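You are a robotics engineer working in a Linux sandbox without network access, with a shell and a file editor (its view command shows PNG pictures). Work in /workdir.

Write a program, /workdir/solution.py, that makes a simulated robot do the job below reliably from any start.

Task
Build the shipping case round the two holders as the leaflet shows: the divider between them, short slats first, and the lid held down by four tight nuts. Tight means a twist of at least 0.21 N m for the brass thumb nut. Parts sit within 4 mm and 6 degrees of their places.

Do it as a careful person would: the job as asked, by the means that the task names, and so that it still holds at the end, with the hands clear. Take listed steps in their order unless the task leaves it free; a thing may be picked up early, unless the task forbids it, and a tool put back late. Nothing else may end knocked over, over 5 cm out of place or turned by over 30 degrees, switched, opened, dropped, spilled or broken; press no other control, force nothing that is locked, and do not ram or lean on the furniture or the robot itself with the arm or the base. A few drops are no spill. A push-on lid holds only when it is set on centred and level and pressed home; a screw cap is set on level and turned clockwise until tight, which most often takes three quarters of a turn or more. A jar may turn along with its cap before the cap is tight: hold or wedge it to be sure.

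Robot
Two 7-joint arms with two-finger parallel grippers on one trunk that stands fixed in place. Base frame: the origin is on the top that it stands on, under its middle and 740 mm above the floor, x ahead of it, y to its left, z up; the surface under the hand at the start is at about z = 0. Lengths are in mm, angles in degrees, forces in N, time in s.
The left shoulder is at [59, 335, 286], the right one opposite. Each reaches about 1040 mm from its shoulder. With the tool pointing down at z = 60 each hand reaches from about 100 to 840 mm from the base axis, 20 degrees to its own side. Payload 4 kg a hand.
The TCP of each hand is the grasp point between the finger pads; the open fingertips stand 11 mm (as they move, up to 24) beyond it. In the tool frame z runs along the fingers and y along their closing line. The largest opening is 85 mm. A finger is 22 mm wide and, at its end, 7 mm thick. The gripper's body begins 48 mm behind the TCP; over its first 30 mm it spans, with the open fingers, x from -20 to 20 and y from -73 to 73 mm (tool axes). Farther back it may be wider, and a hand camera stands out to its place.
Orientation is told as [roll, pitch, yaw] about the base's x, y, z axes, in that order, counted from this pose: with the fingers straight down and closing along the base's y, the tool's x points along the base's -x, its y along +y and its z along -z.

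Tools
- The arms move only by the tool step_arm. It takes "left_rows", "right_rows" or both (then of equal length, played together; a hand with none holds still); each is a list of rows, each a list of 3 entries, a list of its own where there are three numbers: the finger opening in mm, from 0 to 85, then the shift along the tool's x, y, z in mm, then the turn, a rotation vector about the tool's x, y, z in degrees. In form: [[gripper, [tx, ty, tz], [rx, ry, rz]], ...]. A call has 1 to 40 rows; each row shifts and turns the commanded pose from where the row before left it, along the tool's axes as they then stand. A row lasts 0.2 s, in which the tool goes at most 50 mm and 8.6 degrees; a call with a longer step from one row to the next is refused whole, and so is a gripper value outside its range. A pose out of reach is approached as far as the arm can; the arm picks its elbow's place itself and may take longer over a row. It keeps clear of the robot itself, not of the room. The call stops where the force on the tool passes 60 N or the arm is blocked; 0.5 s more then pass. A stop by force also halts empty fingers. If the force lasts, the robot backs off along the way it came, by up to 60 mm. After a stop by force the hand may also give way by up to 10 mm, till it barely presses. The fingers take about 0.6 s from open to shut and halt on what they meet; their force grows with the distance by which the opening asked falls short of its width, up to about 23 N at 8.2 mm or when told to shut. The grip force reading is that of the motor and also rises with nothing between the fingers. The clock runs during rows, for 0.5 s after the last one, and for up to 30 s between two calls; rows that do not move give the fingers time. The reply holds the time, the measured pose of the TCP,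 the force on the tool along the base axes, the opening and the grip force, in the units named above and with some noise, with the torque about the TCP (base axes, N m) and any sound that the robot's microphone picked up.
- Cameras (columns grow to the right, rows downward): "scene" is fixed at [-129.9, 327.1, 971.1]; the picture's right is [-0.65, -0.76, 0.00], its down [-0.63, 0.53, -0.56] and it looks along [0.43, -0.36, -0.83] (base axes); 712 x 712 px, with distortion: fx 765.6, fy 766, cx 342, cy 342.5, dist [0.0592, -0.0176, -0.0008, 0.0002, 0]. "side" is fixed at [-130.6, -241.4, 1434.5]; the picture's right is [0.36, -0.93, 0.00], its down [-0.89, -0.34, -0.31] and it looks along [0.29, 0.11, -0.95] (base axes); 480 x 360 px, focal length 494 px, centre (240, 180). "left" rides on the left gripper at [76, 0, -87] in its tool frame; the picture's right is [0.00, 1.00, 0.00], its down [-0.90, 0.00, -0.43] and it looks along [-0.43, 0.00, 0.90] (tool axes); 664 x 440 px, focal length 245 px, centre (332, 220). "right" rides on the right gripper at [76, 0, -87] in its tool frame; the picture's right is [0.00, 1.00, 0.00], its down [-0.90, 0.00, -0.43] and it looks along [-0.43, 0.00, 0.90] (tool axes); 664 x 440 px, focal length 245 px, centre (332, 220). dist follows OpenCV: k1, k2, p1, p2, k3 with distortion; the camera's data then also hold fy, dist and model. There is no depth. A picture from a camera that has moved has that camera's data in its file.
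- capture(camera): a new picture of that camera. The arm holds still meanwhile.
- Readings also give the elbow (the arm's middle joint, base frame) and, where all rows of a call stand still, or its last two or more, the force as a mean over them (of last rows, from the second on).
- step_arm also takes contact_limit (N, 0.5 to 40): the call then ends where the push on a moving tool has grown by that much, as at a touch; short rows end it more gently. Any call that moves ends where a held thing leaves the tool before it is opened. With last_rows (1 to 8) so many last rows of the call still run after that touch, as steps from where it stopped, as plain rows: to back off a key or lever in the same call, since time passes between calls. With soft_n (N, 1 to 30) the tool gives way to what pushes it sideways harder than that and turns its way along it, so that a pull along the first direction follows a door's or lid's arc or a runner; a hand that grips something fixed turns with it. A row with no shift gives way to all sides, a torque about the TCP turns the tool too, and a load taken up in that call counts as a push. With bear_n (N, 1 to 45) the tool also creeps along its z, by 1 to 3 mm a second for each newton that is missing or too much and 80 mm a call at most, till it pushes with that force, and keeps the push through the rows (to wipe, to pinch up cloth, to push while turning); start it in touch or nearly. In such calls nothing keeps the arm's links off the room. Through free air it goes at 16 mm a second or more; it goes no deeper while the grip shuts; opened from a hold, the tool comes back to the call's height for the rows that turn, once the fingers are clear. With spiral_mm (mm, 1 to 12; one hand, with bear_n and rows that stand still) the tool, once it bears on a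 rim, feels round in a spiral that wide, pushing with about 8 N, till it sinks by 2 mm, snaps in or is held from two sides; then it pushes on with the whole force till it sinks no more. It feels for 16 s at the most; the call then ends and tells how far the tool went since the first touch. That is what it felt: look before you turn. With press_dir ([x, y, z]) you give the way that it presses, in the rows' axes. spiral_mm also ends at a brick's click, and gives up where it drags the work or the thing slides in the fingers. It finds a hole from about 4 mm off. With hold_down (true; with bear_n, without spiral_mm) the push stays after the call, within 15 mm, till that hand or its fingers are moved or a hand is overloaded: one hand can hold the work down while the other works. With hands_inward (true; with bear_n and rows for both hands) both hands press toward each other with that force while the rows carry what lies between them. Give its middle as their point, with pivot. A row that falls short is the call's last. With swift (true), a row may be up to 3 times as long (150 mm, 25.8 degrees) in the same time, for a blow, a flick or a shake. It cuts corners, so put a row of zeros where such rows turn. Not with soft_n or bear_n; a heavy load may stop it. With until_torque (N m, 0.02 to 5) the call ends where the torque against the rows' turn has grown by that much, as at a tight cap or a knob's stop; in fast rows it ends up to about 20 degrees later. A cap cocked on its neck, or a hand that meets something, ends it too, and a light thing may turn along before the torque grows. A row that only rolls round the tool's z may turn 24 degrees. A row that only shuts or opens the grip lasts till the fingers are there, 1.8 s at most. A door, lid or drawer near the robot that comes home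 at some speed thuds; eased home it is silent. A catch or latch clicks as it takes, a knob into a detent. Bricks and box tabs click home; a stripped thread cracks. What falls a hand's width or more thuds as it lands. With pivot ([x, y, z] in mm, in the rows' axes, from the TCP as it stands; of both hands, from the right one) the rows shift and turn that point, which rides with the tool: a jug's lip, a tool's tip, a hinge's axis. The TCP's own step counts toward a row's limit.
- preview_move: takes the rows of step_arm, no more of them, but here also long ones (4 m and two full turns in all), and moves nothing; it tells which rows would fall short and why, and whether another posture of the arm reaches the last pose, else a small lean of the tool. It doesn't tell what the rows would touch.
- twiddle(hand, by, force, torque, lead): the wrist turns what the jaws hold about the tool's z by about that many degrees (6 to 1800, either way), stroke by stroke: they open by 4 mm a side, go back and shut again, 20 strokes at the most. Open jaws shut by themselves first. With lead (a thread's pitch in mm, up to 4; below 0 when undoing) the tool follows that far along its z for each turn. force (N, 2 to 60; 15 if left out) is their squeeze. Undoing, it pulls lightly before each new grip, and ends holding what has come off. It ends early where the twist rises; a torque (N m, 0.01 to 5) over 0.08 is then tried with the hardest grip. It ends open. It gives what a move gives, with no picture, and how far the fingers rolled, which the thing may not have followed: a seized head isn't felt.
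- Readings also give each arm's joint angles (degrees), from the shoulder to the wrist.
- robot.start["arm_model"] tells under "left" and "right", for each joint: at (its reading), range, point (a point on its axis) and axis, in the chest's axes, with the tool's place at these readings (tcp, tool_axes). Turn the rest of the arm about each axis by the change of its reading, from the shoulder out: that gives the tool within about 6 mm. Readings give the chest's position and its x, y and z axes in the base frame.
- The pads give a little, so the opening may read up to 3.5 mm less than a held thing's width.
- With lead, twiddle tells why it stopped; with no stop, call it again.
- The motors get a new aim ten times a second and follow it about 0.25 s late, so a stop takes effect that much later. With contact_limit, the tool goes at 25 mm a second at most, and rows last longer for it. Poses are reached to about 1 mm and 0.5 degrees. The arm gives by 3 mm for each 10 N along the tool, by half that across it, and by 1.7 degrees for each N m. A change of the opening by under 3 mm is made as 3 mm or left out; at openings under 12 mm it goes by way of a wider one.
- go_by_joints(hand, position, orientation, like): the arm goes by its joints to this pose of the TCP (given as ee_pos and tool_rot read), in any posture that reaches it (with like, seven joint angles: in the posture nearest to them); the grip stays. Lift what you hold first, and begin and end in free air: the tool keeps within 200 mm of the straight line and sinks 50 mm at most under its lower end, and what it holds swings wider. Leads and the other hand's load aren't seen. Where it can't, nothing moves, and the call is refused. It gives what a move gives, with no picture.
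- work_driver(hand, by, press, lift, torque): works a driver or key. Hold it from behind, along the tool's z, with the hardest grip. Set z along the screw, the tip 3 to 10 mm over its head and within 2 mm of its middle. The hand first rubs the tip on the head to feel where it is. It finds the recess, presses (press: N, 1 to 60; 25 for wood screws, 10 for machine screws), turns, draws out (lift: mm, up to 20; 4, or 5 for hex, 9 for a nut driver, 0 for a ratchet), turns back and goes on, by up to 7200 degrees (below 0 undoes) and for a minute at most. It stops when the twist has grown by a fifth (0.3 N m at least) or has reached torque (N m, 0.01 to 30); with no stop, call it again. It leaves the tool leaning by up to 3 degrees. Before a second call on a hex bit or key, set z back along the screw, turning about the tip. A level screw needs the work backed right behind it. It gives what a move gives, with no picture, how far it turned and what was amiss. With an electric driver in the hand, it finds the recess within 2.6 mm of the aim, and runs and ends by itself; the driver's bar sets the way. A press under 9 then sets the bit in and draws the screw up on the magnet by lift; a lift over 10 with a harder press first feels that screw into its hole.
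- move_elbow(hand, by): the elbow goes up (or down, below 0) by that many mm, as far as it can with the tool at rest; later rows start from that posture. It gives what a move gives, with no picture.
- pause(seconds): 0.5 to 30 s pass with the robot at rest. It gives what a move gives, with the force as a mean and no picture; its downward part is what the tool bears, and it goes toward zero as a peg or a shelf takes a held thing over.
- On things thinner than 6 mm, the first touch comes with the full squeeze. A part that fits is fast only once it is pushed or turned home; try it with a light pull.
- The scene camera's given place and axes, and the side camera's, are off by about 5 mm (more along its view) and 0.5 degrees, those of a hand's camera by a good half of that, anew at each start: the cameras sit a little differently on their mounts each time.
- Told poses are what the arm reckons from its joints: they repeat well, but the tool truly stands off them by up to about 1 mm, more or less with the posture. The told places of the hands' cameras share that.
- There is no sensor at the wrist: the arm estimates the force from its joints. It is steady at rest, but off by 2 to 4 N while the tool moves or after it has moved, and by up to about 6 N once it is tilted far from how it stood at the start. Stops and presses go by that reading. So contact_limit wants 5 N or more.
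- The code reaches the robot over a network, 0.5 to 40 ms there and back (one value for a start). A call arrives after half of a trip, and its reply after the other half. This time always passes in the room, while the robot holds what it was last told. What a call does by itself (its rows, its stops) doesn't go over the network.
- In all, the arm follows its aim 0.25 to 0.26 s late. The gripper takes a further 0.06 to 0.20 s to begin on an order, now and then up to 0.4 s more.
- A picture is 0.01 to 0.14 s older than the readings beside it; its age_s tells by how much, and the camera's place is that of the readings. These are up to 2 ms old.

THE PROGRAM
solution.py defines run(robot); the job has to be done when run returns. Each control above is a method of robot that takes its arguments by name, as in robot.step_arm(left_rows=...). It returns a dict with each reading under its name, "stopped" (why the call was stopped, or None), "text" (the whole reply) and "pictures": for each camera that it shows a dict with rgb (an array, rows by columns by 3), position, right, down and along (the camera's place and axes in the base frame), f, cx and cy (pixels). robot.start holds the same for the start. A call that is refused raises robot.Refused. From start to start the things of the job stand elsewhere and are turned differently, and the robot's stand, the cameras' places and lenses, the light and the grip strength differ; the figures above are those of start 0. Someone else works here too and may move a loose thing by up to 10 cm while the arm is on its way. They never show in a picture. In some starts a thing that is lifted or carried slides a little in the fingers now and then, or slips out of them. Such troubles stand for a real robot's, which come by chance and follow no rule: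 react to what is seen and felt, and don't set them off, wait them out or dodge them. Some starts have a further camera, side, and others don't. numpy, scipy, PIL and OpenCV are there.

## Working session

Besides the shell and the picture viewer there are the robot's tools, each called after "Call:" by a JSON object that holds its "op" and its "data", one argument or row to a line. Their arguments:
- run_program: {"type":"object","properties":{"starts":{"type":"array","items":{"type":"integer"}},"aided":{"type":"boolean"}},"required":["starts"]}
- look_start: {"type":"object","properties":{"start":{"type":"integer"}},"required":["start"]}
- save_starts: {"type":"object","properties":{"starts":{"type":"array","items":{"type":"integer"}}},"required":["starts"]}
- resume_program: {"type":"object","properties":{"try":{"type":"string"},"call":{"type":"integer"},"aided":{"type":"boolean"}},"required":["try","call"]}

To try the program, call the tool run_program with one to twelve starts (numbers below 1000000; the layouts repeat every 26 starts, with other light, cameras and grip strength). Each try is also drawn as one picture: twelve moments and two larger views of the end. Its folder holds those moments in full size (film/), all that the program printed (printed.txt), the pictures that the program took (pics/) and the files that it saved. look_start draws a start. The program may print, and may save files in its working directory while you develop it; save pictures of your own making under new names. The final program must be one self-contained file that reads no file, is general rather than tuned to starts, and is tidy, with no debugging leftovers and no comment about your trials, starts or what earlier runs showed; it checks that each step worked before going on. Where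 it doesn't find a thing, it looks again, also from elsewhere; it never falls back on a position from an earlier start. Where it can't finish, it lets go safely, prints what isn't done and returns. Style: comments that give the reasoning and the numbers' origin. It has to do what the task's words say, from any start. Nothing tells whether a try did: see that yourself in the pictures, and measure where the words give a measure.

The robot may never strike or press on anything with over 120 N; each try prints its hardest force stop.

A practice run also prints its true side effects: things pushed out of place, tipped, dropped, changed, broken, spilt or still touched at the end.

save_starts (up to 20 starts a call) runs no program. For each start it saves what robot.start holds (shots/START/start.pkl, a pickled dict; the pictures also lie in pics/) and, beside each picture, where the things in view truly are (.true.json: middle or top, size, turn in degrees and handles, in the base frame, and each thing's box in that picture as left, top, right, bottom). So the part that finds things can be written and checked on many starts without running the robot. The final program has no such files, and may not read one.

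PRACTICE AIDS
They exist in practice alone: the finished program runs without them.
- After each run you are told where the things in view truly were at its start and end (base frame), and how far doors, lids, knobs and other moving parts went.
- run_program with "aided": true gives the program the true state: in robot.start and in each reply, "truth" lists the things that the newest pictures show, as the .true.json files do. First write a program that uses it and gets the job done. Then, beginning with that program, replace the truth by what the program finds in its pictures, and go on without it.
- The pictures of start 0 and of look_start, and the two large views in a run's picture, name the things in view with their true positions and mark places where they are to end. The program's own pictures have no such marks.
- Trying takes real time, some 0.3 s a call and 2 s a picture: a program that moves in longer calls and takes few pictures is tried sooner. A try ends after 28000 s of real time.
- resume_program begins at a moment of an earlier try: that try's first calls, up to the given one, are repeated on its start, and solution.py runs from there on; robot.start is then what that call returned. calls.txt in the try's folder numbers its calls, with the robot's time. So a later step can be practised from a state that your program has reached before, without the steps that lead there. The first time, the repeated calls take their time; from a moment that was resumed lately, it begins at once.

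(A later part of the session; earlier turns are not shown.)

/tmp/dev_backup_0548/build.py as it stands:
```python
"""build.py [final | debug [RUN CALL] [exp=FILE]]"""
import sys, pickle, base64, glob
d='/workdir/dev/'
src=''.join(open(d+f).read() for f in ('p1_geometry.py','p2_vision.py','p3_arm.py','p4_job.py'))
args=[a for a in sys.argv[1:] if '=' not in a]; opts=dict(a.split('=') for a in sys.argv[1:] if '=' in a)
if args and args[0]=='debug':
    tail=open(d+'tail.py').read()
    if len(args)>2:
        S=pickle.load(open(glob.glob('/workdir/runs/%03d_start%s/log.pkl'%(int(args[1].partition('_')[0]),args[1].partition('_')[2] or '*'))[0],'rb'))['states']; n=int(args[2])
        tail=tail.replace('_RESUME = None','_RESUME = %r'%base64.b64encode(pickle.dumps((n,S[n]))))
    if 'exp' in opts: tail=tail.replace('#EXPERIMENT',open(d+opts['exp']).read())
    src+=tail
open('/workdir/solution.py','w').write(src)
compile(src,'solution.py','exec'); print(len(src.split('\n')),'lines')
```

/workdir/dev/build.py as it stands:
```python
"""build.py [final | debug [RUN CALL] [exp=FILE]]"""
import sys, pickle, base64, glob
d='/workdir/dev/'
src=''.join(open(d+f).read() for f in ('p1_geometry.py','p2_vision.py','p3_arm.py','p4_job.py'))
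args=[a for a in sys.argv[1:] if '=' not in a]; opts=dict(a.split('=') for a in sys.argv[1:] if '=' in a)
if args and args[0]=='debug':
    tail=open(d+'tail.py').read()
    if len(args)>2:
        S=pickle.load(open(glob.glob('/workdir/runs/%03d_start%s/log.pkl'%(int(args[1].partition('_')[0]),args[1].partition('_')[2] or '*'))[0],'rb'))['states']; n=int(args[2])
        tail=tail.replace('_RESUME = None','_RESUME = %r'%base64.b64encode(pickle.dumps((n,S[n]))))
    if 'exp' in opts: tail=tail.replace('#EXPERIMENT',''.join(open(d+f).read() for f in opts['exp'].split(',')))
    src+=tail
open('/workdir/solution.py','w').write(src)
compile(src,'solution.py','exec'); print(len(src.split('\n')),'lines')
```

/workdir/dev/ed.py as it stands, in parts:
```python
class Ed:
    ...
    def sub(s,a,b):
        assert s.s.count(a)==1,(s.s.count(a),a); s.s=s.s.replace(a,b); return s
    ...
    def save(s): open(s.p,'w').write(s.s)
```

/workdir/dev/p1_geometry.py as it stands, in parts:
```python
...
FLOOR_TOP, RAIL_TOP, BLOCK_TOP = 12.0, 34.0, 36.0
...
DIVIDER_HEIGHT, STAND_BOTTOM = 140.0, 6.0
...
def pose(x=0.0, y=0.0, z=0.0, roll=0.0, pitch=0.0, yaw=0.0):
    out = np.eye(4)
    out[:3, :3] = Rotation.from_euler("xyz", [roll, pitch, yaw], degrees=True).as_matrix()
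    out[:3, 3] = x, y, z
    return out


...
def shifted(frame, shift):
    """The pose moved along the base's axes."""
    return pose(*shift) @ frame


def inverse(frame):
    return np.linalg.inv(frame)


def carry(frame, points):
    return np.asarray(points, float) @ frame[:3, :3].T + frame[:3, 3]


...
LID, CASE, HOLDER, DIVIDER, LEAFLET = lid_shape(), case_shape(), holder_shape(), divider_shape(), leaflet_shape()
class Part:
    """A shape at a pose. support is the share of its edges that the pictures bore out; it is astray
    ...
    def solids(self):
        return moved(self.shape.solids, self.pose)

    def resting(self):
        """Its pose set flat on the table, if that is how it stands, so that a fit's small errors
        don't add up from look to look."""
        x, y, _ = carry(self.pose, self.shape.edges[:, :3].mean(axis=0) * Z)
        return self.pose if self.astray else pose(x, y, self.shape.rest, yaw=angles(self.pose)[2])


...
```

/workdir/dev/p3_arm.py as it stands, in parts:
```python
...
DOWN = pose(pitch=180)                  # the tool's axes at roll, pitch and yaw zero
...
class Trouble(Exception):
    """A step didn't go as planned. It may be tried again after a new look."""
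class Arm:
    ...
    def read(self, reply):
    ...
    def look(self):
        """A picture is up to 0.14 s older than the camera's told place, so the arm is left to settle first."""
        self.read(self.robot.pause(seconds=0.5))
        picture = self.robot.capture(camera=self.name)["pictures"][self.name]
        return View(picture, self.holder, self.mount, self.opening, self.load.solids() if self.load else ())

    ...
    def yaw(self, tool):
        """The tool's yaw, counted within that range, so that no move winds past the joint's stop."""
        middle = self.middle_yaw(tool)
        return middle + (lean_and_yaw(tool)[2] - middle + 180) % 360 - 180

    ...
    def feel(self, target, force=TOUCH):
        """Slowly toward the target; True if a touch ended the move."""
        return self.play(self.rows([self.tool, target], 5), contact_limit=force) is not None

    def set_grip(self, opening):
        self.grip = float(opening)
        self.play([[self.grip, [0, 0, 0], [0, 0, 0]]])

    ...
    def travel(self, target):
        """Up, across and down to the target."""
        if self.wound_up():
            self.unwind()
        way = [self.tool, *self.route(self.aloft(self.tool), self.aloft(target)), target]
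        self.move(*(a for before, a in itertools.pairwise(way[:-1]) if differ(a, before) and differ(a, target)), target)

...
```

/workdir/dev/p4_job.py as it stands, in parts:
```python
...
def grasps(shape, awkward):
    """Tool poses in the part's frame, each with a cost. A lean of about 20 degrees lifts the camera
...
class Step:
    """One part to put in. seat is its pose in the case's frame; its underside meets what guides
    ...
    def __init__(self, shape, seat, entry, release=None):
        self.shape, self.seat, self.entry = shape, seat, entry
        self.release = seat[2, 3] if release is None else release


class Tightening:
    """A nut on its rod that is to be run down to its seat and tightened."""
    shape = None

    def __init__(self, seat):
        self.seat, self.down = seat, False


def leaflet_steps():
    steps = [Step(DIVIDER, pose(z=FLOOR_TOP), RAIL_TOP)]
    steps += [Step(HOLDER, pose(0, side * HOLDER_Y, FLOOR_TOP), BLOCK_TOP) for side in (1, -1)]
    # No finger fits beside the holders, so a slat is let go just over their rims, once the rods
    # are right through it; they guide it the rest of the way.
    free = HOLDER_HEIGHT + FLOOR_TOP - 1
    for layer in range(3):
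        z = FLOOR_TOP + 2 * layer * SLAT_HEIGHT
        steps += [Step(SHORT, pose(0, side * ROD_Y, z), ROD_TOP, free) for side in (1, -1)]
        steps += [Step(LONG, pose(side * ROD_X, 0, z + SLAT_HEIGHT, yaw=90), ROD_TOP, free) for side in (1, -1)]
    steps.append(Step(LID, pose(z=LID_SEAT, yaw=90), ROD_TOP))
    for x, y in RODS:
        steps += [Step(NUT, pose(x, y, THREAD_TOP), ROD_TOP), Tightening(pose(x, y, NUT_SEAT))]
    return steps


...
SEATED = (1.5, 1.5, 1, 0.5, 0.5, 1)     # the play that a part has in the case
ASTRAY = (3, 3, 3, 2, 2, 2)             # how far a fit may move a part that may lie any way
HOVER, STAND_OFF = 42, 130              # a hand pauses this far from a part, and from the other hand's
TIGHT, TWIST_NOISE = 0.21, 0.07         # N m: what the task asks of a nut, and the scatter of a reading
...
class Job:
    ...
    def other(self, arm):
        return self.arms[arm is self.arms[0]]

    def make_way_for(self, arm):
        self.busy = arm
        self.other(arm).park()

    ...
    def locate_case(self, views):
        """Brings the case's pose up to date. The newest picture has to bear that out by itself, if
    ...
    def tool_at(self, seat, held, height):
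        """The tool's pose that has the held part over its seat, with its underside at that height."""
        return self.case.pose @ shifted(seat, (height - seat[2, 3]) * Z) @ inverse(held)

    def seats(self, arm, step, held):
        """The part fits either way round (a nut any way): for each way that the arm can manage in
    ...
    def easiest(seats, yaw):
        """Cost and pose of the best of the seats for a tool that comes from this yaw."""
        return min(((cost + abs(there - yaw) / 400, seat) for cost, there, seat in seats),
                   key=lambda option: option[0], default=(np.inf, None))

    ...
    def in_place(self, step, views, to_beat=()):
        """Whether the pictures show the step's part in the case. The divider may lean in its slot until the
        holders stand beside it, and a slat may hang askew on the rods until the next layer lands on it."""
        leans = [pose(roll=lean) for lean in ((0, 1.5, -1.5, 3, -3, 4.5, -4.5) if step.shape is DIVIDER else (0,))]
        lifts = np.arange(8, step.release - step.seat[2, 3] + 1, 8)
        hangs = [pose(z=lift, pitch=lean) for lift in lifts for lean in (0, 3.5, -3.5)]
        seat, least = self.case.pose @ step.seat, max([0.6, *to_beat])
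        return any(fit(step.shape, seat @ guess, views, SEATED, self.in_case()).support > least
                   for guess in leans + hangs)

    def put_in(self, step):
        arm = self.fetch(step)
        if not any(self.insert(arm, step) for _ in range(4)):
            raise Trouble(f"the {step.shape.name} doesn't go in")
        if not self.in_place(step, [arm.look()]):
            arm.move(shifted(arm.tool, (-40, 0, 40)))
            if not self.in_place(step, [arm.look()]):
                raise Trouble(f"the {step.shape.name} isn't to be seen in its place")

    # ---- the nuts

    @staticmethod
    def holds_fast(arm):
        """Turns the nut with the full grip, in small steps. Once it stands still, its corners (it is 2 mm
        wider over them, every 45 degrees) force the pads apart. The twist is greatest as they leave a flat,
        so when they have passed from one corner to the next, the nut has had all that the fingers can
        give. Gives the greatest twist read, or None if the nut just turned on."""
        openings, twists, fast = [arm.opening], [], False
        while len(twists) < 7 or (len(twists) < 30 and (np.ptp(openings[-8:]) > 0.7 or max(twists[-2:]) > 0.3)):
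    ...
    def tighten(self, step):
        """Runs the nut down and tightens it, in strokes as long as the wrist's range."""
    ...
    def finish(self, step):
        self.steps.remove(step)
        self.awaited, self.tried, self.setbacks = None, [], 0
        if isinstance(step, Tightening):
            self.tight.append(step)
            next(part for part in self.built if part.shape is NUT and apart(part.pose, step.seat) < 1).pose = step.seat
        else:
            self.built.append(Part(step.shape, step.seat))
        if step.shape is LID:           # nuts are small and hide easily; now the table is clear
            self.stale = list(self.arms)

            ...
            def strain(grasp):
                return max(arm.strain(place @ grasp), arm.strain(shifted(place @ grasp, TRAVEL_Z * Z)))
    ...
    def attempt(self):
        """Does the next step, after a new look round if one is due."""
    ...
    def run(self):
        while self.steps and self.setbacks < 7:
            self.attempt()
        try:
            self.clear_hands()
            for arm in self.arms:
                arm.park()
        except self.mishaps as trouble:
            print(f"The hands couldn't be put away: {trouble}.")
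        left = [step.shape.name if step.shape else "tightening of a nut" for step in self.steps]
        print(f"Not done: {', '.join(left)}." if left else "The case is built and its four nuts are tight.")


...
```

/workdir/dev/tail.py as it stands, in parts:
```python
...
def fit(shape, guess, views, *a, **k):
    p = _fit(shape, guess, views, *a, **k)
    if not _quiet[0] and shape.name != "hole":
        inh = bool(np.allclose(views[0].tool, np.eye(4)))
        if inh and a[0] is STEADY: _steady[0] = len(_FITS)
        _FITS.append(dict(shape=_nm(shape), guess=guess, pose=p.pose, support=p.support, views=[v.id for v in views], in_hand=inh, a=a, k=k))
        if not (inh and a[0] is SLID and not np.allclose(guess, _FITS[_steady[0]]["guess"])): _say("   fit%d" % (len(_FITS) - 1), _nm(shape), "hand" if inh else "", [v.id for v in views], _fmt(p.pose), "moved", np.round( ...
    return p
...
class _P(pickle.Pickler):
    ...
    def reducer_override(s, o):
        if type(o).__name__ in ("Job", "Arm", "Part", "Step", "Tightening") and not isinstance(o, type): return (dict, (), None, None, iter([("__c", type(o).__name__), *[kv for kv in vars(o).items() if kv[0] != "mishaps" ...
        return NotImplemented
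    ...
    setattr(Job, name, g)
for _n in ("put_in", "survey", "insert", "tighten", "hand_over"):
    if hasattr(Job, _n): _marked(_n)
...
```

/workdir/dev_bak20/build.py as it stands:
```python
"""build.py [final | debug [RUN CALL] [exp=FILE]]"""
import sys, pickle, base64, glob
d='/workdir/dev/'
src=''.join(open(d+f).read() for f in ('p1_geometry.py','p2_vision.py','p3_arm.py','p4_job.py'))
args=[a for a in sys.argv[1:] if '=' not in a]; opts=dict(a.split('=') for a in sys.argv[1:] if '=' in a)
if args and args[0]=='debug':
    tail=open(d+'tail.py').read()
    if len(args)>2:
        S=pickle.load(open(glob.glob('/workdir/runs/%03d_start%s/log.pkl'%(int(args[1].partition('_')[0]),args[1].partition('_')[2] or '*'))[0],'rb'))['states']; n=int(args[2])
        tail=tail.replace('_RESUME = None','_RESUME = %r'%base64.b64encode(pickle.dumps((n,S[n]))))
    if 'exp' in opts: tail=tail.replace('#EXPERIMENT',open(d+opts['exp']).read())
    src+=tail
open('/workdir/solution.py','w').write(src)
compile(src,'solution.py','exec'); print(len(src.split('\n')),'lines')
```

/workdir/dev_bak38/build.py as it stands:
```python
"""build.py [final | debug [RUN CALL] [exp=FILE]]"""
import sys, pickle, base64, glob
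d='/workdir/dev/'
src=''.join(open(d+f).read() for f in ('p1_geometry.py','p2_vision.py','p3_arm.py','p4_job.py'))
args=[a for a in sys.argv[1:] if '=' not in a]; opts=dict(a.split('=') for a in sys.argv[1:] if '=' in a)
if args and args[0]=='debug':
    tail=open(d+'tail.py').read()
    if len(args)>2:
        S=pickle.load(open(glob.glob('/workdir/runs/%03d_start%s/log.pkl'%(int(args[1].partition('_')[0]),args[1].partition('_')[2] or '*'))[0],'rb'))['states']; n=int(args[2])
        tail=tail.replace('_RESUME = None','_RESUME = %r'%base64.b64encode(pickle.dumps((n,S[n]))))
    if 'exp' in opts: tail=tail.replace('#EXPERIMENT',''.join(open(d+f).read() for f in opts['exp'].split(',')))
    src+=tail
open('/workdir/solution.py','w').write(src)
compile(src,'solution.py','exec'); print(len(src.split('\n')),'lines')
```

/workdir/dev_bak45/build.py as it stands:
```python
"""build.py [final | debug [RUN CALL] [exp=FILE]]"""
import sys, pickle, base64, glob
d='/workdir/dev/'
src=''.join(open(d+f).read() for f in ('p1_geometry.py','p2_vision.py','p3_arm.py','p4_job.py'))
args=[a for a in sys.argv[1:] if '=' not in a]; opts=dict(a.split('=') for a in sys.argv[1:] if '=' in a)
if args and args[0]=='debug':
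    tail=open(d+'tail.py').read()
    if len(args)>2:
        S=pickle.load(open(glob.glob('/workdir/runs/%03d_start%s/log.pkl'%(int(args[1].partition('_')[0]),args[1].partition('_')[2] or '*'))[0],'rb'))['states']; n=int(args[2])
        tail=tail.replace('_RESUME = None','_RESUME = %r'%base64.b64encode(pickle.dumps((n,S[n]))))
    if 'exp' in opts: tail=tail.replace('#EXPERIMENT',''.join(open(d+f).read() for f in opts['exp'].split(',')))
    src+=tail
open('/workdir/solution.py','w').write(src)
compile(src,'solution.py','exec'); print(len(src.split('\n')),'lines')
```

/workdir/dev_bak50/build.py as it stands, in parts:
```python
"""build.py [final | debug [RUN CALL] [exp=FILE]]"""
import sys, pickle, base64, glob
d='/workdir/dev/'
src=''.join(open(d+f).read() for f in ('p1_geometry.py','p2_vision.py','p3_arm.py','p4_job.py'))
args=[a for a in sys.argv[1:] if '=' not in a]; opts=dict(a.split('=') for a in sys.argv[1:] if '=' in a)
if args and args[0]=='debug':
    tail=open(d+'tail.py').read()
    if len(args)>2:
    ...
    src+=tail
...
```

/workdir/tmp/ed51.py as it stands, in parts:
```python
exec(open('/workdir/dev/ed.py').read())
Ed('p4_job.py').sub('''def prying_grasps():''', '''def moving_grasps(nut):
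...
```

View /workdir/tmp/o.png

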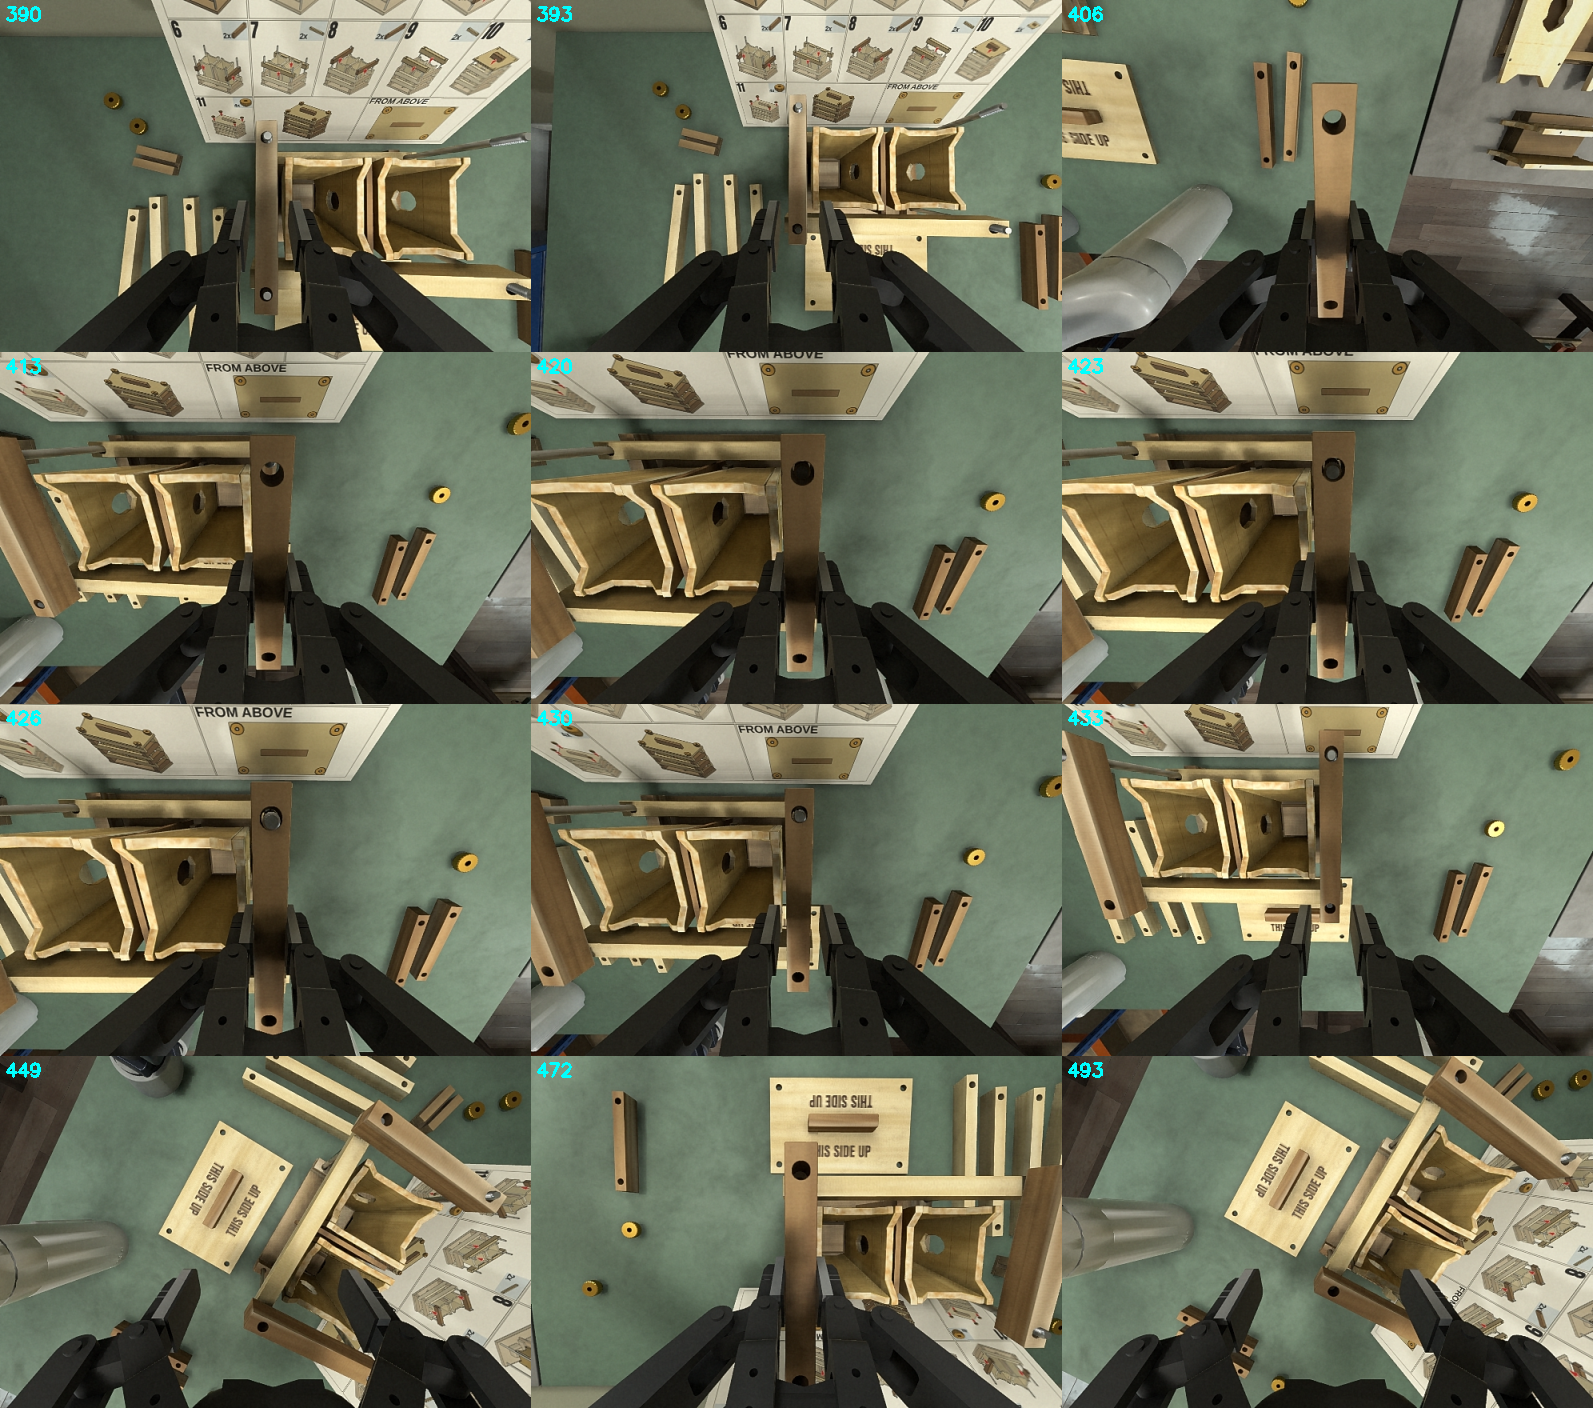

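```bash
cd /workdir && cat > tmp/ed54.py <<'EOF'
exec(open('/workdir/dev/ed.py').read())
Ed('p4_job.py').sub('''        self.shape, self.seat, self.entry = shape, seat, entry
''','''        self.shape, self.name, self.seat, self.entry = shape, shape.name, seat, entry
''').sub('''class Tightening:
    """A nut on its rod that is to be run down to its seat and tightened."""
    shape = None
''','''class Centring:
    """The divider, once that step has put it in, is to be slid to the middle of its slot."""
    shape, name = None, "centring of the divider"

    def __init__(self, step):
        self.of = step


class Tightening:
    """A nut on its rod that is to be run down to its seat and tightened."""
    shape, name = None, "tightening of a nut"
''').sub('''    steps = [Step(DIVIDER, pose(z=FLOOR_TOP), RAIL_TOP)]
''','''    divider = Step(DIVIDER, pose(z=FLOOR_TOP), RAIL_TOP)
    steps = [divider, Centring(divider)]
''').sub('''    # ---- the nuts
''','''    def divider_offset(self, arm, seat):
        """How far along its slot the divider stands off its seat, by pictures of both its faces."""
        tools, views = [self.case.resting() @ pose(yaw=yaw) @ pose(-50, 0, 250) @ DOWN for yaw in (70, 110, 250, 290)], []
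        for tool in sorted(tools, key=arm.yaw):
            if arm.strain(tool) < 1:
                arm.travel(tool)
                views.append(arm.look())
        self.locate_case(views)
        guesses = [self.case.pose @ seat @ pose(x, roll=lean) for x in range(-8, 9, 4) for lean in DIVIDER_LEANS]
        divider = max((fit(DIVIDER, guess, views, SEATED, self.case.solids()) for guess in guesses),
                      key=lambda part: part.support)
        if divider.support < DIVIDER.least - 0.1:
            raise Trouble("the divider isn't to be seen in its slot")
        return carry(inverse(self.case.pose) @ divider.pose, DIVIDER_HEIGHT * Z)[0]

    def centre(self, step):
        """The long slats pass the divider's ends with 2 mm to spare, but the hand that set it in saw it
        only edge-on. So it is measured and set over, until it is right to well within that."""
        arm, held = self.busy, inverse(grasps(DIVIDER, False)[0][0])
        arm.grip = DIVIDER.width + 20
        for tolerance in (0.6, 0.7, 0.9, 1.2):
            offset = self.divider_offset(arm, step.of.seat)
            if abs(offset) < tolerance:
                print(f"The divider stands {abs(offset):.1f} mm from the middle.")
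                return
            _, seat = self.easiest(self.seats(arm, step.of, held), arm.yaw(arm.tool))
            arm.travel(self.tool_at(seat, held, FLOOR_TOP + HOVER))
            if arm.feel(self.tool_at(seat, held, FLOOR_TOP)):
                raise Trouble("the fingers met something on the way to the divider")
            arm.set_grip(0)
            aim = shifted(arm.tool, -offset * self.case.pose[:3, 0])
            for lift in (7, 4, 2, 0):
                arm.feel(shifted(aim, lift * Z))
            arm.set_grip(DIVIDER.width + 20)
        raise Trouble("the divider doesn't stay in the middle")

    # ---- the nuts
''').sub('''        leans = [pose(roll=lean) for lean in ((0, 1.5, -1.5, 3, -3, 4.5, -4.5) if step.shape is DIVIDER else (0,))]
''','''        leans = [pose(roll=lean) for lean in (DIVIDER_LEANS if step.shape is DIVIDER else (0,))]
''').sub('''HOVER, STAND_OFF =''','''DIVIDER_LEANS = (0, 1.5, -1.5, 3, -3, 4.5, -4.5)        # its slot is 5.6 mm wider than it is
HOVER, STAND_OFF =''').sub('''        else:
            self.built.append(Part(step.shape, step.seat))
''','''        elif isinstance(step, Step):
            self.built.append(Part(step.shape, step.seat))
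''').sub('''            if isinstance(step, Tightening):
                self.tighten(step)
            else:
                self.put_in(step)
''','''            {Step: self.put_in, Centring: self.centre, Tightening: self.tighten}[type(step)](step)
''').sub('''[step.shape.name if step.shape else "tightening of a nut" for step in self.steps]''','''[step.name for step in self.steps]''').save()
Ed('tail.py').sub('"Step", "Tightening")','"Step", "Tightening", "Centring")').sub('"tighten", "hand_over")','"tighten", "hand_over", "centre")').save()
EOF
python3 tmp/ed54.py && cat > dev/e16.py <<'EOF'
# practice only: the divider and its centring, measured again by the other hand
_do = Job.divider_offset
def _do2(self, arm, seat):
    _quiet[0] += 1
    try: o = _do(self, arm, seat)
    finally: _quiet[0] -= 1
    tr = arm.robot._r.capture(camera=arm.name).get("truth")
    print("  offset", arm.name, round(o, 2), "t", arm.robot.t, [(t["name"], t.get("middle")) for t in (tr if isinstance(tr, list) else []) if "divider" in t["name"] or "floor" in t["name"]] or str(tr)[:300])
    return o
Job.divider_offset = _do2
def experiment(job):
    while job.steps[0].shape is not HOLDER and job.setbacks < 4: job.attempt()
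    arm = job.other(job.busy); job.make_way_for(arm); arm.grip = 26.0
    job.divider_offset(arm, pose(z=FLOOR_TOP))
EOF
python3 dev/build.py debug exp=e16.py; head -c 600 $(ls shots/*/pics/*left*.true.json | head -1)
```

```text
2118 lines
{"time_s": 0.0, "things": [{"name": "case floor", "centre": [405.0, -110.0, 99.0], "size": [236.0, 154.0, 199.0], "yaw": -90.0, "tilt": 0, "foot_top_z": [0.0, 199.0], "box": [0, 82, 232, 254]}, {"name": "short slat", "centre": [205.0, -292.0, 14.0], "size": [154.0, 18.0, 27.0], "yaw": -1.0, "tilt": 0, "foot_top_z": [0.0, 27.0]}, {"name": "short slat", "centre": [253.0, -347.0, 14.0], "size": [154.0, 18.0, 27.0], "yaw": -5.0, "tilt": 0, "foot_top_z": [0.0, 27.0]}, {"name": "long slat", "centre": [268.0, 67.0, 14.0], "size": [236.0, 18.0, 27.0], "yaw": 3.0, "tilt": 0, "foot_top_z": [0.0, 27.0], 
```

```bash
cd /workdir && python3 - <<'EOF'
s=open('dev/e16.py').read().split('\n')
s=[l for l in s if 'tr = arm' not in l]
s=[('    print("  offset", arm.name, round(o, 2), "t", arm.robot.t)' if 'print("  offset"' in l else l) for l in s]
open('dev/e16.py','w').write('\n'.join(s))
EOF
python3 dev/build.py debug exp=e16.py
```

```text
2117 lines
```

Call:
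{"op": "run_program", "data": {
  "starts": [148,150,152,154,155,156,158,3]
}}

```text
start 148: the program ran to its end; ended at 184 s after 112 calls; force stops 0; side effects: none; picture: runs/054_start148/film.png
truly, at the start (base frame, mm): case floor middle [395.0, -105.0, 99.0], turned -91.0 degrees; short slat middle [242.0, -287.0, 14.0], turned 13.0 degrees; short slat middle [245.0, -347.0, 14.0], turned -2.0 degrees; long slat middle [265.0, 73.0, 14.0], turned -7.0 degrees; long slat middle [300.0, 124.0, 14.0], turned 0.0 degrees; short slat middle [252.0, -393.0, 14.0], turned 0.0 degrees; short slat middle [196.0, -431.0, 14.0], turned -3.0 degrees; long slat middle [217.0, 175.0, 14.0], turned 0.0 degrees; long slat middle [250.0, 224.0, 14.0], turned 6.0 degrees; short slat middle [199.0, -480.0, 14.0], turned 4.0 degrees; short slat middle [244.0, -533.0, 14.0], turned 3.0 degrees; long slat middle [300.0, 276.0, 14.0], turned 3.0 degrees; long slat middle [372.0, 361.0, 14.0], turned 2.0 degrees; waxed holder middle [415.0, -328.0, 79.0], turned -114.0 degrees; waxed holder middle [475.0, -451.0, 79.0], turned -89.0 degrees; card divider middle [458.0, 94.0, 76.0], turned -92.0 degrees
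truly, at the end (base frame, mm): case floor middle [395.0, -105.0, 99.0], turned -90.0 degrees; short slat middle [242.0, -287.0, 14.0], turned 13.0 degrees; short slat middle [245.0, -347.0, 14.0], turned -2.0 degrees; long slat middle [265.0, 73.0, 14.0], turned -7.0 degrees; long slat middle [300.0, 124.0, 14.0], turned 0.0 degrees; short slat middle [252.0, -393.0, 14.0], turned 0.0 degrees; short slat middle [196.0, -431.0, 14.0], turned -3.0 degrees; long slat middle [217.0, 175.0, 14.0], turned 0.0 degrees; long slat middle [250.0, 224.0, 14.0], turned 6.0 degrees; short slat middle [199.0, -480.0, 14.0], turned 4.0 degrees; short slat middle [244.0, -533.0, 14.0], turned 3.0 degrees; long slat middle [300.0, 276.0, 14.0], turned 3.0 degrees; long slat middle [372.0, 361.0, 14.0], turned 2.0 degrees; waxed holder middle [415.0, -328.0, 79.0], turned -114.0 degrees; waxed holder middle [475.0, -451.0, 79.0], turned -89.0 degrees; card divider middle [396.0, -102.0, 82.0], turned 0.0 degrees
  offset left 0.67 t 126.7
  offset left 0.53 t 160.2
The divider stands 0.5 mm from the middle.
  offset right 0.56 t 182.7
end: real 158 s, robot 183 s, 112 calls, 23 steps left

start 150: the program ran to its end; ended at 186 s after 112 calls; force stops 0; side effects: none; picture: runs/054_start150/film.png
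truly, at the start (base frame, mm): case floor middle [399.0, -90.0, 99.0], turned -92.0 degrees; short slat middle [210.0, -307.0, 14.0], turned 1.0 degrees; short slat middle [252.0, -344.0, 14.0], turned 0.0 degrees; long slat middle [317.0, 67.0, 14.0], turned 5.0 degrees; long slat middle [239.0, 127.0, 14.0], turned -4.0 degrees; short slat middle [358.0, -400.0, 14.0], turned -2.0 degrees; short slat middle [190.0, -448.0, 14.0], turned 1.0 degrees; long slat middle [297.0, 177.0, 14.0], turned -4.0 degrees; long slat middle [252.0, 222.0, 14.0], turned 1.0 degrees; short slat middle [265.0, -497.0, 14.0], turned -2.0 degrees; short slat middle [210.0, -550.0, 14.0], turned 11.0 degrees; long slat middle [309.0, 282.0, 14.0], turned -2.0 degrees; long slat middle [261.0, 350.0, 14.0], turned 2.0 degrees; waxed holder middle [434.0, -330.0, 79.0], turned -87.0 degrees; waxed holder middle [505.0, -455.0, 79.0], turned -94.0 degrees; card divider middle [459.0, 164.0, 76.0], turned -94.0 degrees
truly, at the end (base frame, mm): case floor middle [399.0, -90.0, 99.0], turned -91.0 degrees; short slat middle [210.0, -307.0, 14.0], turned 1.0 degrees; short slat middle [252.0, -344.0, 14.0], turned 0.0 degrees; long slat middle [317.0, 67.0, 14.0], turned 5.0 degrees; long slat middle [239.0, 127.0, 14.0], turned -4.0 degrees; short slat middle [358.0, -400.0, 14.0], turned -2.0 degrees; short slat middle [190.0, -448.0, 14.0], turned 1.0 degrees; long slat middle [297.0, 177.0, 14.0], turned -4.0 degrees; long slat middle [252.0, 222.0, 14.0], turned 1.0 degrees; short slat middle [265.0, -497.0, 14.0], turned -2.0 degrees; short slat middle [210.0, -550.0, 14.0], turned 11.0 degrees; long slat middle [309.0, 282.0, 14.0], turned -2.0 degrees; long slat middle [261.0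, 350.0, 14.0], turned 2.0 degrees; waxed holder middle [434.0, -330.0, 79.0], turned -87.0 degrees; waxed holder middle [505.0, -455.0, 79.0], turned -94.0 degrees; card divider middle [398.0, -91.0, 82.0], turned -1.0 degrees
  offset left 1.4 t 128.0
  offset left -0.42 t 162.1
The divider stands 0.4 mm from the middle.
  offset right -0.38 t 184.5
end: real 172 s, robot 184 s, 112 calls, 23 steps left

start 152: the program ran to its end; ended at 251 s after 154 calls; force stops 0; side effects: none; picture: runs/054_start152/film.png
truly, at the start (base frame, mm): case floor middle [405.0, 40.0, 99.0], turned -90.0 degrees; short slat middle [255.0, -156.0, 14.0], turned -3.0 degrees; short slat middle [238.0, -208.0, 14.0], turned 0.0 degrees; long slat middle [270.0, 225.0, 14.0], turned 7.0 degrees; long slat middle [283.0, 280.0, 14.0], turned 2.0 degrees; short slat middle [246.0, -249.0, 14.0], turned -2.0 degrees; short slat middle [271.0, -299.0, 14.0], turned -4.0 degrees; long slat middle [312.0, 336.0, 14.0], turned 0.0 degrees; long slat middle [300.0, 372.0, 14.0], turned 0.0 degrees; short slat middle [231.0, -344.0, 14.0], turned -2.0 degrees; short slat middle [225.0, -424.0, 14.0], turned 21.0 degrees; long slat middle [299.0, 418.0, 14.0], turned -1.0 degrees; long slat middle [268.0, 510.0, 14.0], turned -8.0 degrees; waxed holder middle [421.0, -173.0, 79.0], turned -74.0 degrees; waxed holder middle [422.0, -317.0, 79.0], turned -88.0 degrees; card divider middle [481.0, 317.0, 76.0], turned -108.0 degrees
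truly, at the end (base frame, mm): case floor middle [405.0, 40.0, 99.0], turned -90.0 degrees; short slat middle [255.0, -156.0, 14.0], turned -3.0 degrees; short slat middle [238.0, -208.0, 14.0], turned 0.0 degrees; long slat middle [270.0, 225.0, 14.0], turned 7.0 degrees; long slat middle [283.0, 280.0, 14.0], turned 2.0 degrees; short slat middle [246.0, -249.0, 14.0], turned -2.0 degrees; short slat middle [271.0, -299.0, 14.0], turned -4.0 degrees; long slat middle [312.0, 336.0, 14.0], turned 0.0 degrees; long slat middle [300.0, 372.0, 14.0], turned 0.0 degrees; short slat middle [231.0, -344.0, 14.0], turned -2.0 degrees; short slat middle [225.0, -424.0, 14.0], turned 21.0 degrees; long slat middle [299.0, 418.0, 14.0], turned -1.0 degrees; long slat middle [268.0, 510.0, 14.0], turned -8.0 degrees; waxed holder middle [421.0, -173.0, 79.0], turned -74.0 degrees; waxed holder middle [422.0, -317.0, 79.0], turned -88.0 degrees; card divider middle [404.0, 44.0, 82.0], turned -180.0 degrees
  offset left -1.39 t 120.9
  offset left 0.87 t 155.0
  offset left -1.01 t 189.1
  offset left -0.45 t 223.1
The divider stands 0.4 mm from the middle.
  offset right -0.53 t 250.3
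end: real 201 s, robot 250 s, 154 calls, 23 steps left

start 154: the program ran to its end; ended at 179 s after 112 calls; force stops 0; side effects: none; picture: runs/054_start154/film.png
truly, at the start (base frame, mm): case floor middle [399.0, -78.0, 99.0], turned -88.0 degrees; short slat middle [210.0, -279.0, 14.0], turned 2.0 degrees; short slat middle [246.0, -338.0, 14.0], turned -16.0 degrees; long slat middle [276.0, 83.0, 14.0], turned -2.0 degrees; long slat middle [227.0, 130.0, 14.0], turned -3.0 degrees; short slat middle [187.0, -400.0, 14.0], turned -4.0 degrees; short slat middle [212.0, -446.0, 14.0], turned -5.0 degrees; long slat middle [305.0, 185.0, 14.0], turned -1.0 degrees; long slat middle [313.0, 225.0, 14.0], turned 2.0 degrees; short slat middle [252.0, -491.0, 14.0], turned 0.0 degrees; short slat middle [298.0, -602.0, 14.0], turned 23.0 degrees; long slat middle [277.0, 281.0, 14.0], turned 2.0 degrees; long slat middle [319.0, 362.0, 14.0], turned -2.0 degrees; waxed holder middle [404.0, -298.0, 79.0], turned -93.0 degrees; waxed holder middle [444.0, -445.0, 79.0], turned 173.0 degrees; card divider middle [461.0, 113.0, 76.0], turned -88.0 degrees
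truly, at the end (base frame, mm): case floor middle [399.0, -78.0, 99.0], turned -88.0 degrees; short slat middle [210.0, -279.0, 14.0], turned 2.0 degrees; short slat middle [246.0, -338.0, 14.0], turned -16.0 degrees; long slat middle [276.0, 83.0, 14.0], turned -2.0 degrees; long slat middle [227.0, 130.0, 14.0], turned -3.0 degrees; short slat middle [187.0, -400.0, 14.0], turned -4.0 degrees; short slat middle [212.0, -446.0, 14.0], turned -5.0 degrees; long slat middle [305.0, 185.0, 14.0], turned -1.0 degrees; long slat middle [313.0, 225.0, 14.0], turned 2.0 degrees; short slat middle [252.0, -491.0, 14.0], turned 0.0 degrees; short slat middle [298.0, -602.0, 14.0], turned 23.0 degrees; long slat middle [277.0, 281.0, 14.0], turned 2.0 degrees; long slat middle [319.0, 362.0, 14.0], turned -2.0 degrees; waxed holder middle [404.0, -298.0, 79.0], turned -93.0 degrees; waxed holder middle [444.0, -445.0, 79.0], turned 173.0 degrees; card divider middle [399.0, -78.0, 82.0], turned -178.0 degrees
  offset left -1.7 t 122.2
  offset left -0.41 t 155.7
The divider stands 0.4 mm from the middle.
  offset right -0.2 t 177.8
end: real 164 s, robot 178 s, 112 calls, 23 steps left

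start 155: the program ran to its end; ended at 184 s after 111 calls; force stops 0; side effects: none; picture: runs/054_start155/film.png
truly, at the start (base frame, mm): case floor middle [401.0, -115.0, 99.0], turned -91.0 degrees; short slat middle [205.0, -270.0, 14.0], turned -2.0 degrees; short slat middle [245.0, -325.0, 14.0], turned 7.0 degrees; long slat middle [328.0, 72.0, 14.0], turned 0.0 degrees; long slat middle [302.0, 115.0, 14.0], turned 4.0 degrees; short slat middle [234.0, -398.0, 14.0], turned 5.0 degrees; short slat middle [287.0, -451.0, 14.0], turned 3.0 degrees; long slat middle [219.0, 178.0, 14.0], turned 5.0 degrees; long slat middle [291.0, 228.0, 14.0], turned 1.0 degrees; short slat middle [258.0, -498.0, 14.0], turned 6.0 degrees; short slat middle [232.0, -562.0, 14.0], turned -11.0 degrees; long slat middle [300.0, 269.0, 14.0], turned -3.0 degrees; long slat middle [265.0, 351.0, 14.0], turned 161.0 degrees; waxed holder middle [407.0, -343.0, 79.0], turned -124.0 degrees; waxed holder middle [544.0, -480.0, 79.0], turned -97.0 degrees; card divider middle [469.0, 163.0, 76.0], turned -83.0 degrees
truly, at the end (base frame, mm): case floor middle [401.0, -115.0, 99.0], turned -91.0 degrees; short slat middle [205.0, -270.0, 14.0], turned -2.0 degrees; short slat middle [245.0, -325.0, 14.0], turned 7.0 degrees; long slat middle [328.0, 72.0, 14.0], turned 0.0 degrees; long slat middle [302.0, 115.0, 14.0], turned 4.0 degrees; short slat middle [234.0, -398.0, 14.0], turned 5.0 degrees; short slat middle [287.0, -451.0, 14.0], turned 3.0 degrees; long slat middle [219.0, 178.0, 14.0], turned 5.0 degrees; long slat middle [291.0, 228.0, 14.0], turned 1.0 degrees; short slat middle [258.0, -498.0, 14.0], turned 6.0 degrees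; short slat middle [232.0, -562.0, 14.0], turned -11.0 degrees; long slat middle [300.0, 269.0, 14.0], turned -3.0 degrees; long slat middle [265.0, 351.0, 14.0], turned 161.0 degrees; waxed holder middle [407.0, -343.0, 79.0], turned -124.0 degrees; waxed holder middle [544.0, -480.0, 79.0], turned -97.0 degrees; card divider middle [402.0, -113.0, 82.0], turned -1.0 degrees
  offset left -0.92 t 127.2
  offset left 0.28 t 160.8
The divider stands 0.3 mm from the middle.
  offset right 0.44 t 183.3
end: real 170 s, robot 183 s, 111 calls, 23 steps left

start 156: the program ran to its end; ended at 185 s after 111 calls; force stops 0; side effects: none; picture: runs/054_start156/film.png
truly, at the start (base frame, mm): case floor middle [405.0, -110.0, 99.0], turned -90.0 degrees; short slat middle [205.0, -292.0, 14.0], turned -1.0 degrees; short slat middle [253.0, -347.0, 14.0], turned -5.0 degrees; long slat middle [268.0, 67.0, 14.0], turned 3.0 degrees; long slat middle [286.0, 114.0, 14.0], turned 4.0 degrees; short slat middle [203.0, -402.0, 14.0], turned 2.0 degrees; short slat middle [236.0, -457.0, 14.0], turned 0.0 degrees; long slat middle [287.0, 173.0, 14.0], turned 3.0 degrees; long slat middle [267.0, 223.0, 14.0], turned -5.0 degrees; short slat middle [251.0, -497.0, 14.0], turned -3.0 degrees; short slat middle [219.0, -556.0, 14.0], turned 4.0 degrees; long slat middle [286.0, 276.0, 14.0], turned 3.0 degrees; long slat middle [319.0, 362.0, 14.0], turned 21.0 degrees; waxed holder middle [407.0, -343.0, 79.0], turned -84.0 degrees; waxed holder middle [484.0, -476.0, 79.0], turned -85.0 degrees; card divider middle [467.0, 181.0, 76.0], turned -104.0 degrees
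truly, at the end (base frame, mm): case floor middle [405.0, -110.0, 99.0], turned -90.0 degrees; short slat middle [205.0, -292.0, 14.0], turned -1.0 degrees; short slat middle [253.0, -347.0, 14.0], turned -5.0 degrees; long slat middle [268.0, 67.0, 14.0], turned 3.0 degrees; long slat middle [286.0, 114.0, 14.0], turned 4.0 degrees; short slat middle [203.0, -402.0, 14.0], turned 2.0 degrees; short slat middle [236.0, -457.0, 14.0], turned 0.0 degrees; long slat middle [287.0, 173.0, 14.0], turned 3.0 degrees; long slat middle [267.0, 223.0, 14.0], turned -5.0 degrees; short slat middle [251.0, -497.0, 14.0], turned -3.0 degrees; short slat middle [219.0, -556.0, 14.0], turned 4.0 degrees; long slat middle [286.0, 276.0, 14.0], turned 3.0 degrees; long slat middle [319.0, 362.0, 14.0], turned 21.0 degrees; waxed holder middle [407.0, -343.0, 79.0], turned -84.0 degrees; waxed holder middle [484.0, -476.0, 79.0], turned -85.0 degrees; card divider middle [406.0, -109.0, 82.0], turned 0.0 degrees
  offset left 2.04 t 127.3
  offset left 0.67 t 161.2
The divider stands 0.7 mm from the middle.
  offset right 0.51 t 183.5
end: real 165 s, robot 184 s, 111 calls, 23 steps left

start 158: the program ran to its end; ended at 195 s after 113 calls; force stops 0; side effects: none; picture: runs/054_start158/film.png
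truly, at the start (base frame, mm): case floor middle [405.0, 90.0, 99.0], turned -90.0 degrees; short slat middle [210.0, -51.0, 14.0], turned -7.0 degrees; short slat middle [238.0, -124.0, 14.0], turned 22.0 degrees; long slat middle [264.0, 288.0, 14.0], turned 1.0 degrees; long slat middle [299.0, 331.0, 14.0], turned -3.0 degrees; short slat middle [252.0, -193.0, 14.0], turned 0.0 degrees; short slat middle [182.0, -244.0, 14.0], turned -2.0 degrees; long slat middle [305.0, 375.0, 14.0], turned 0.0 degrees; long slat middle [287.0, 416.0, 14.0], turned -1.0 degrees; short slat middle [241.0, -295.0, 14.0], turned -2.0 degrees; short slat middle [264.0, -373.0, 14.0], turned -17.0 degrees; long slat middle [300.0, 476.0, 14.0], turned 5.0 degrees; long slat middle [258.0, 551.0, 14.0], turned -3.0 degrees; waxed holder middle [430.0, -144.0, 79.0], turned -94.0 degrees; waxed holder middle [442.0, -270.0, 79.0], turned -99.0 degrees; card divider middle [456.0, 351.0, 76.0], turned -90.0 degrees
truly, at the end (base frame, mm): case floor middle [405.0, 90.0, 99.0], turned -90.0 degrees; short slat middle [210.0, -51.0, 14.0], turned -7.0 degrees; short slat middle [238.0, -124.0, 14.0], turned 22.0 degrees; long slat middle [264.0, 288.0, 14.0], turned 1.0 degrees; long slat middle [299.0, 331.0, 14.0], turned -3.0 degrees; short slat middle [252.0, -193.0, 14.0], turned 0.0 degrees; short slat middle [182.0, -244.0, 14.0], turned -2.0 degrees; long slat middle [305.0, 375.0, 14.0], turned 0.0 degrees; long slat middle [287.0, 416.0, 14.0], turned -1.0 degrees; short slat middle [241.0, -295.0, 14.0], turned -2.0 degrees; short slat middle [264.0, -373.0, 14.0], turned -17.0 degrees; long slat middle [300.0, 476.0, 14.0], turned 5.0 degrees; long slat middle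 [258.0, 551.0, 14.0], turned -3.0 degrees; waxed holder middle [430.0, -144.0, 79.0], turned -94.0 degrees; waxed holder middle [442.0, -270.0, 79.0], turned -99.0 degrees; card divider middle [405.0, 90.0, 82.0], turned 0.0 degrees
  offset left 1.72 t 139.4
  offset left 0.26 t 165.3
The divider stands 0.3 mm from the middle.
  offset right 0.21 t 193.7
end: real 169 s, robot 194 s, 113 calls, 23 steps left

start 3: the program ran to its end; ended at 160 s after 94 calls; force stops 0; side effects: none; picture: runs/054_start3/film.png
truly, at the start (base frame, mm): case floor middle [400.0, -25.0, 99.0], turned -88.0 degrees; short slat middle [282.0, -198.0, 14.0], turned 0.0 degrees; short slat middle [265.0, -248.0, 14.0], turned 2.0 degrees; long slat middle [305.0, 166.0, 14.0], turned 9.0 degrees; long slat middle [312.0, 221.0, 14.0], turned 1.0 degrees; short slat middle [261.0, -300.0, 14.0], turned 4.0 degrees; short slat middle [265.0, -355.0, 14.0], turned 1.0 degrees; long slat middle [270.0, 258.0, 14.0], turned -1.0 degrees; long slat middle [248.0, 331.0, 14.0], turned -2.0 degrees; short slat middle [253.0, -401.0, 14.0], turned 0.0 degrees; short slat middle [192.0, -463.0, 14.0], turned 20.0 degrees; long slat middle [300.0, 371.0, 14.0], turned 0.0 degrees; long slat middle [226.0, 422.0, 14.0], turned -2.0 degrees; waxed holder middle [427.0, -237.0, 79.0], turned -92.0 degrees; waxed holder middle [440.0, -357.0, 79.0], turned -65.0 degrees; card divider middle [471.0, 265.0, 76.0], turned -75.0 degrees
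truly, at the end (base frame, mm): case floor middle [400.0, -25.0, 99.0], turned -88.0 degrees; short slat middle [282.0, -198.0, 14.0], turned 0.0 degrees; short slat middle [265.0, -248.0, 14.0], turned 2.0 degrees; long slat middle [305.0, 166.0, 14.0], turned 9.0 degrees; long slat middle [312.0, 221.0, 14.0], turned 1.0 degrees; short slat middle [261.0, -300.0, 14.0], turned 4.0 degrees; short slat middle [265.0, -355.0, 14.0], turned 1.0 degrees; long slat middle [270.0, 258.0, 14.0], turned -1.0 degrees; long slat middle [248.0, 331.0, 14.0], turned -2.0 degrees; short slat middle [253.0, -401.0, 14.0], turned 0.0 degrees; short slat middle [192.0, -463.0, 14.0], turned 20.0 degrees; long slat middle [300.0, 371.0, 14.0], turned 0.0 degrees; long slat middle [226.0, 422.0, 14.0], turned -2.0 degrees; waxed holder middle [427.0, -237.0, 79.0], turned -92.0 degrees; waxed holder middle [440.0, -357.0, 79.0], turned -65.0 degrees; card divider middle [401.0, -25.0, 82.0], turned 2.0 degrees
  offset left 0.54 t 131.0
The divider stands 0.5 mm from the middle.
  offset right 0.61 t 158.9
end: real 155 s, robot 159 s, 94 calls, 23 steps left
```

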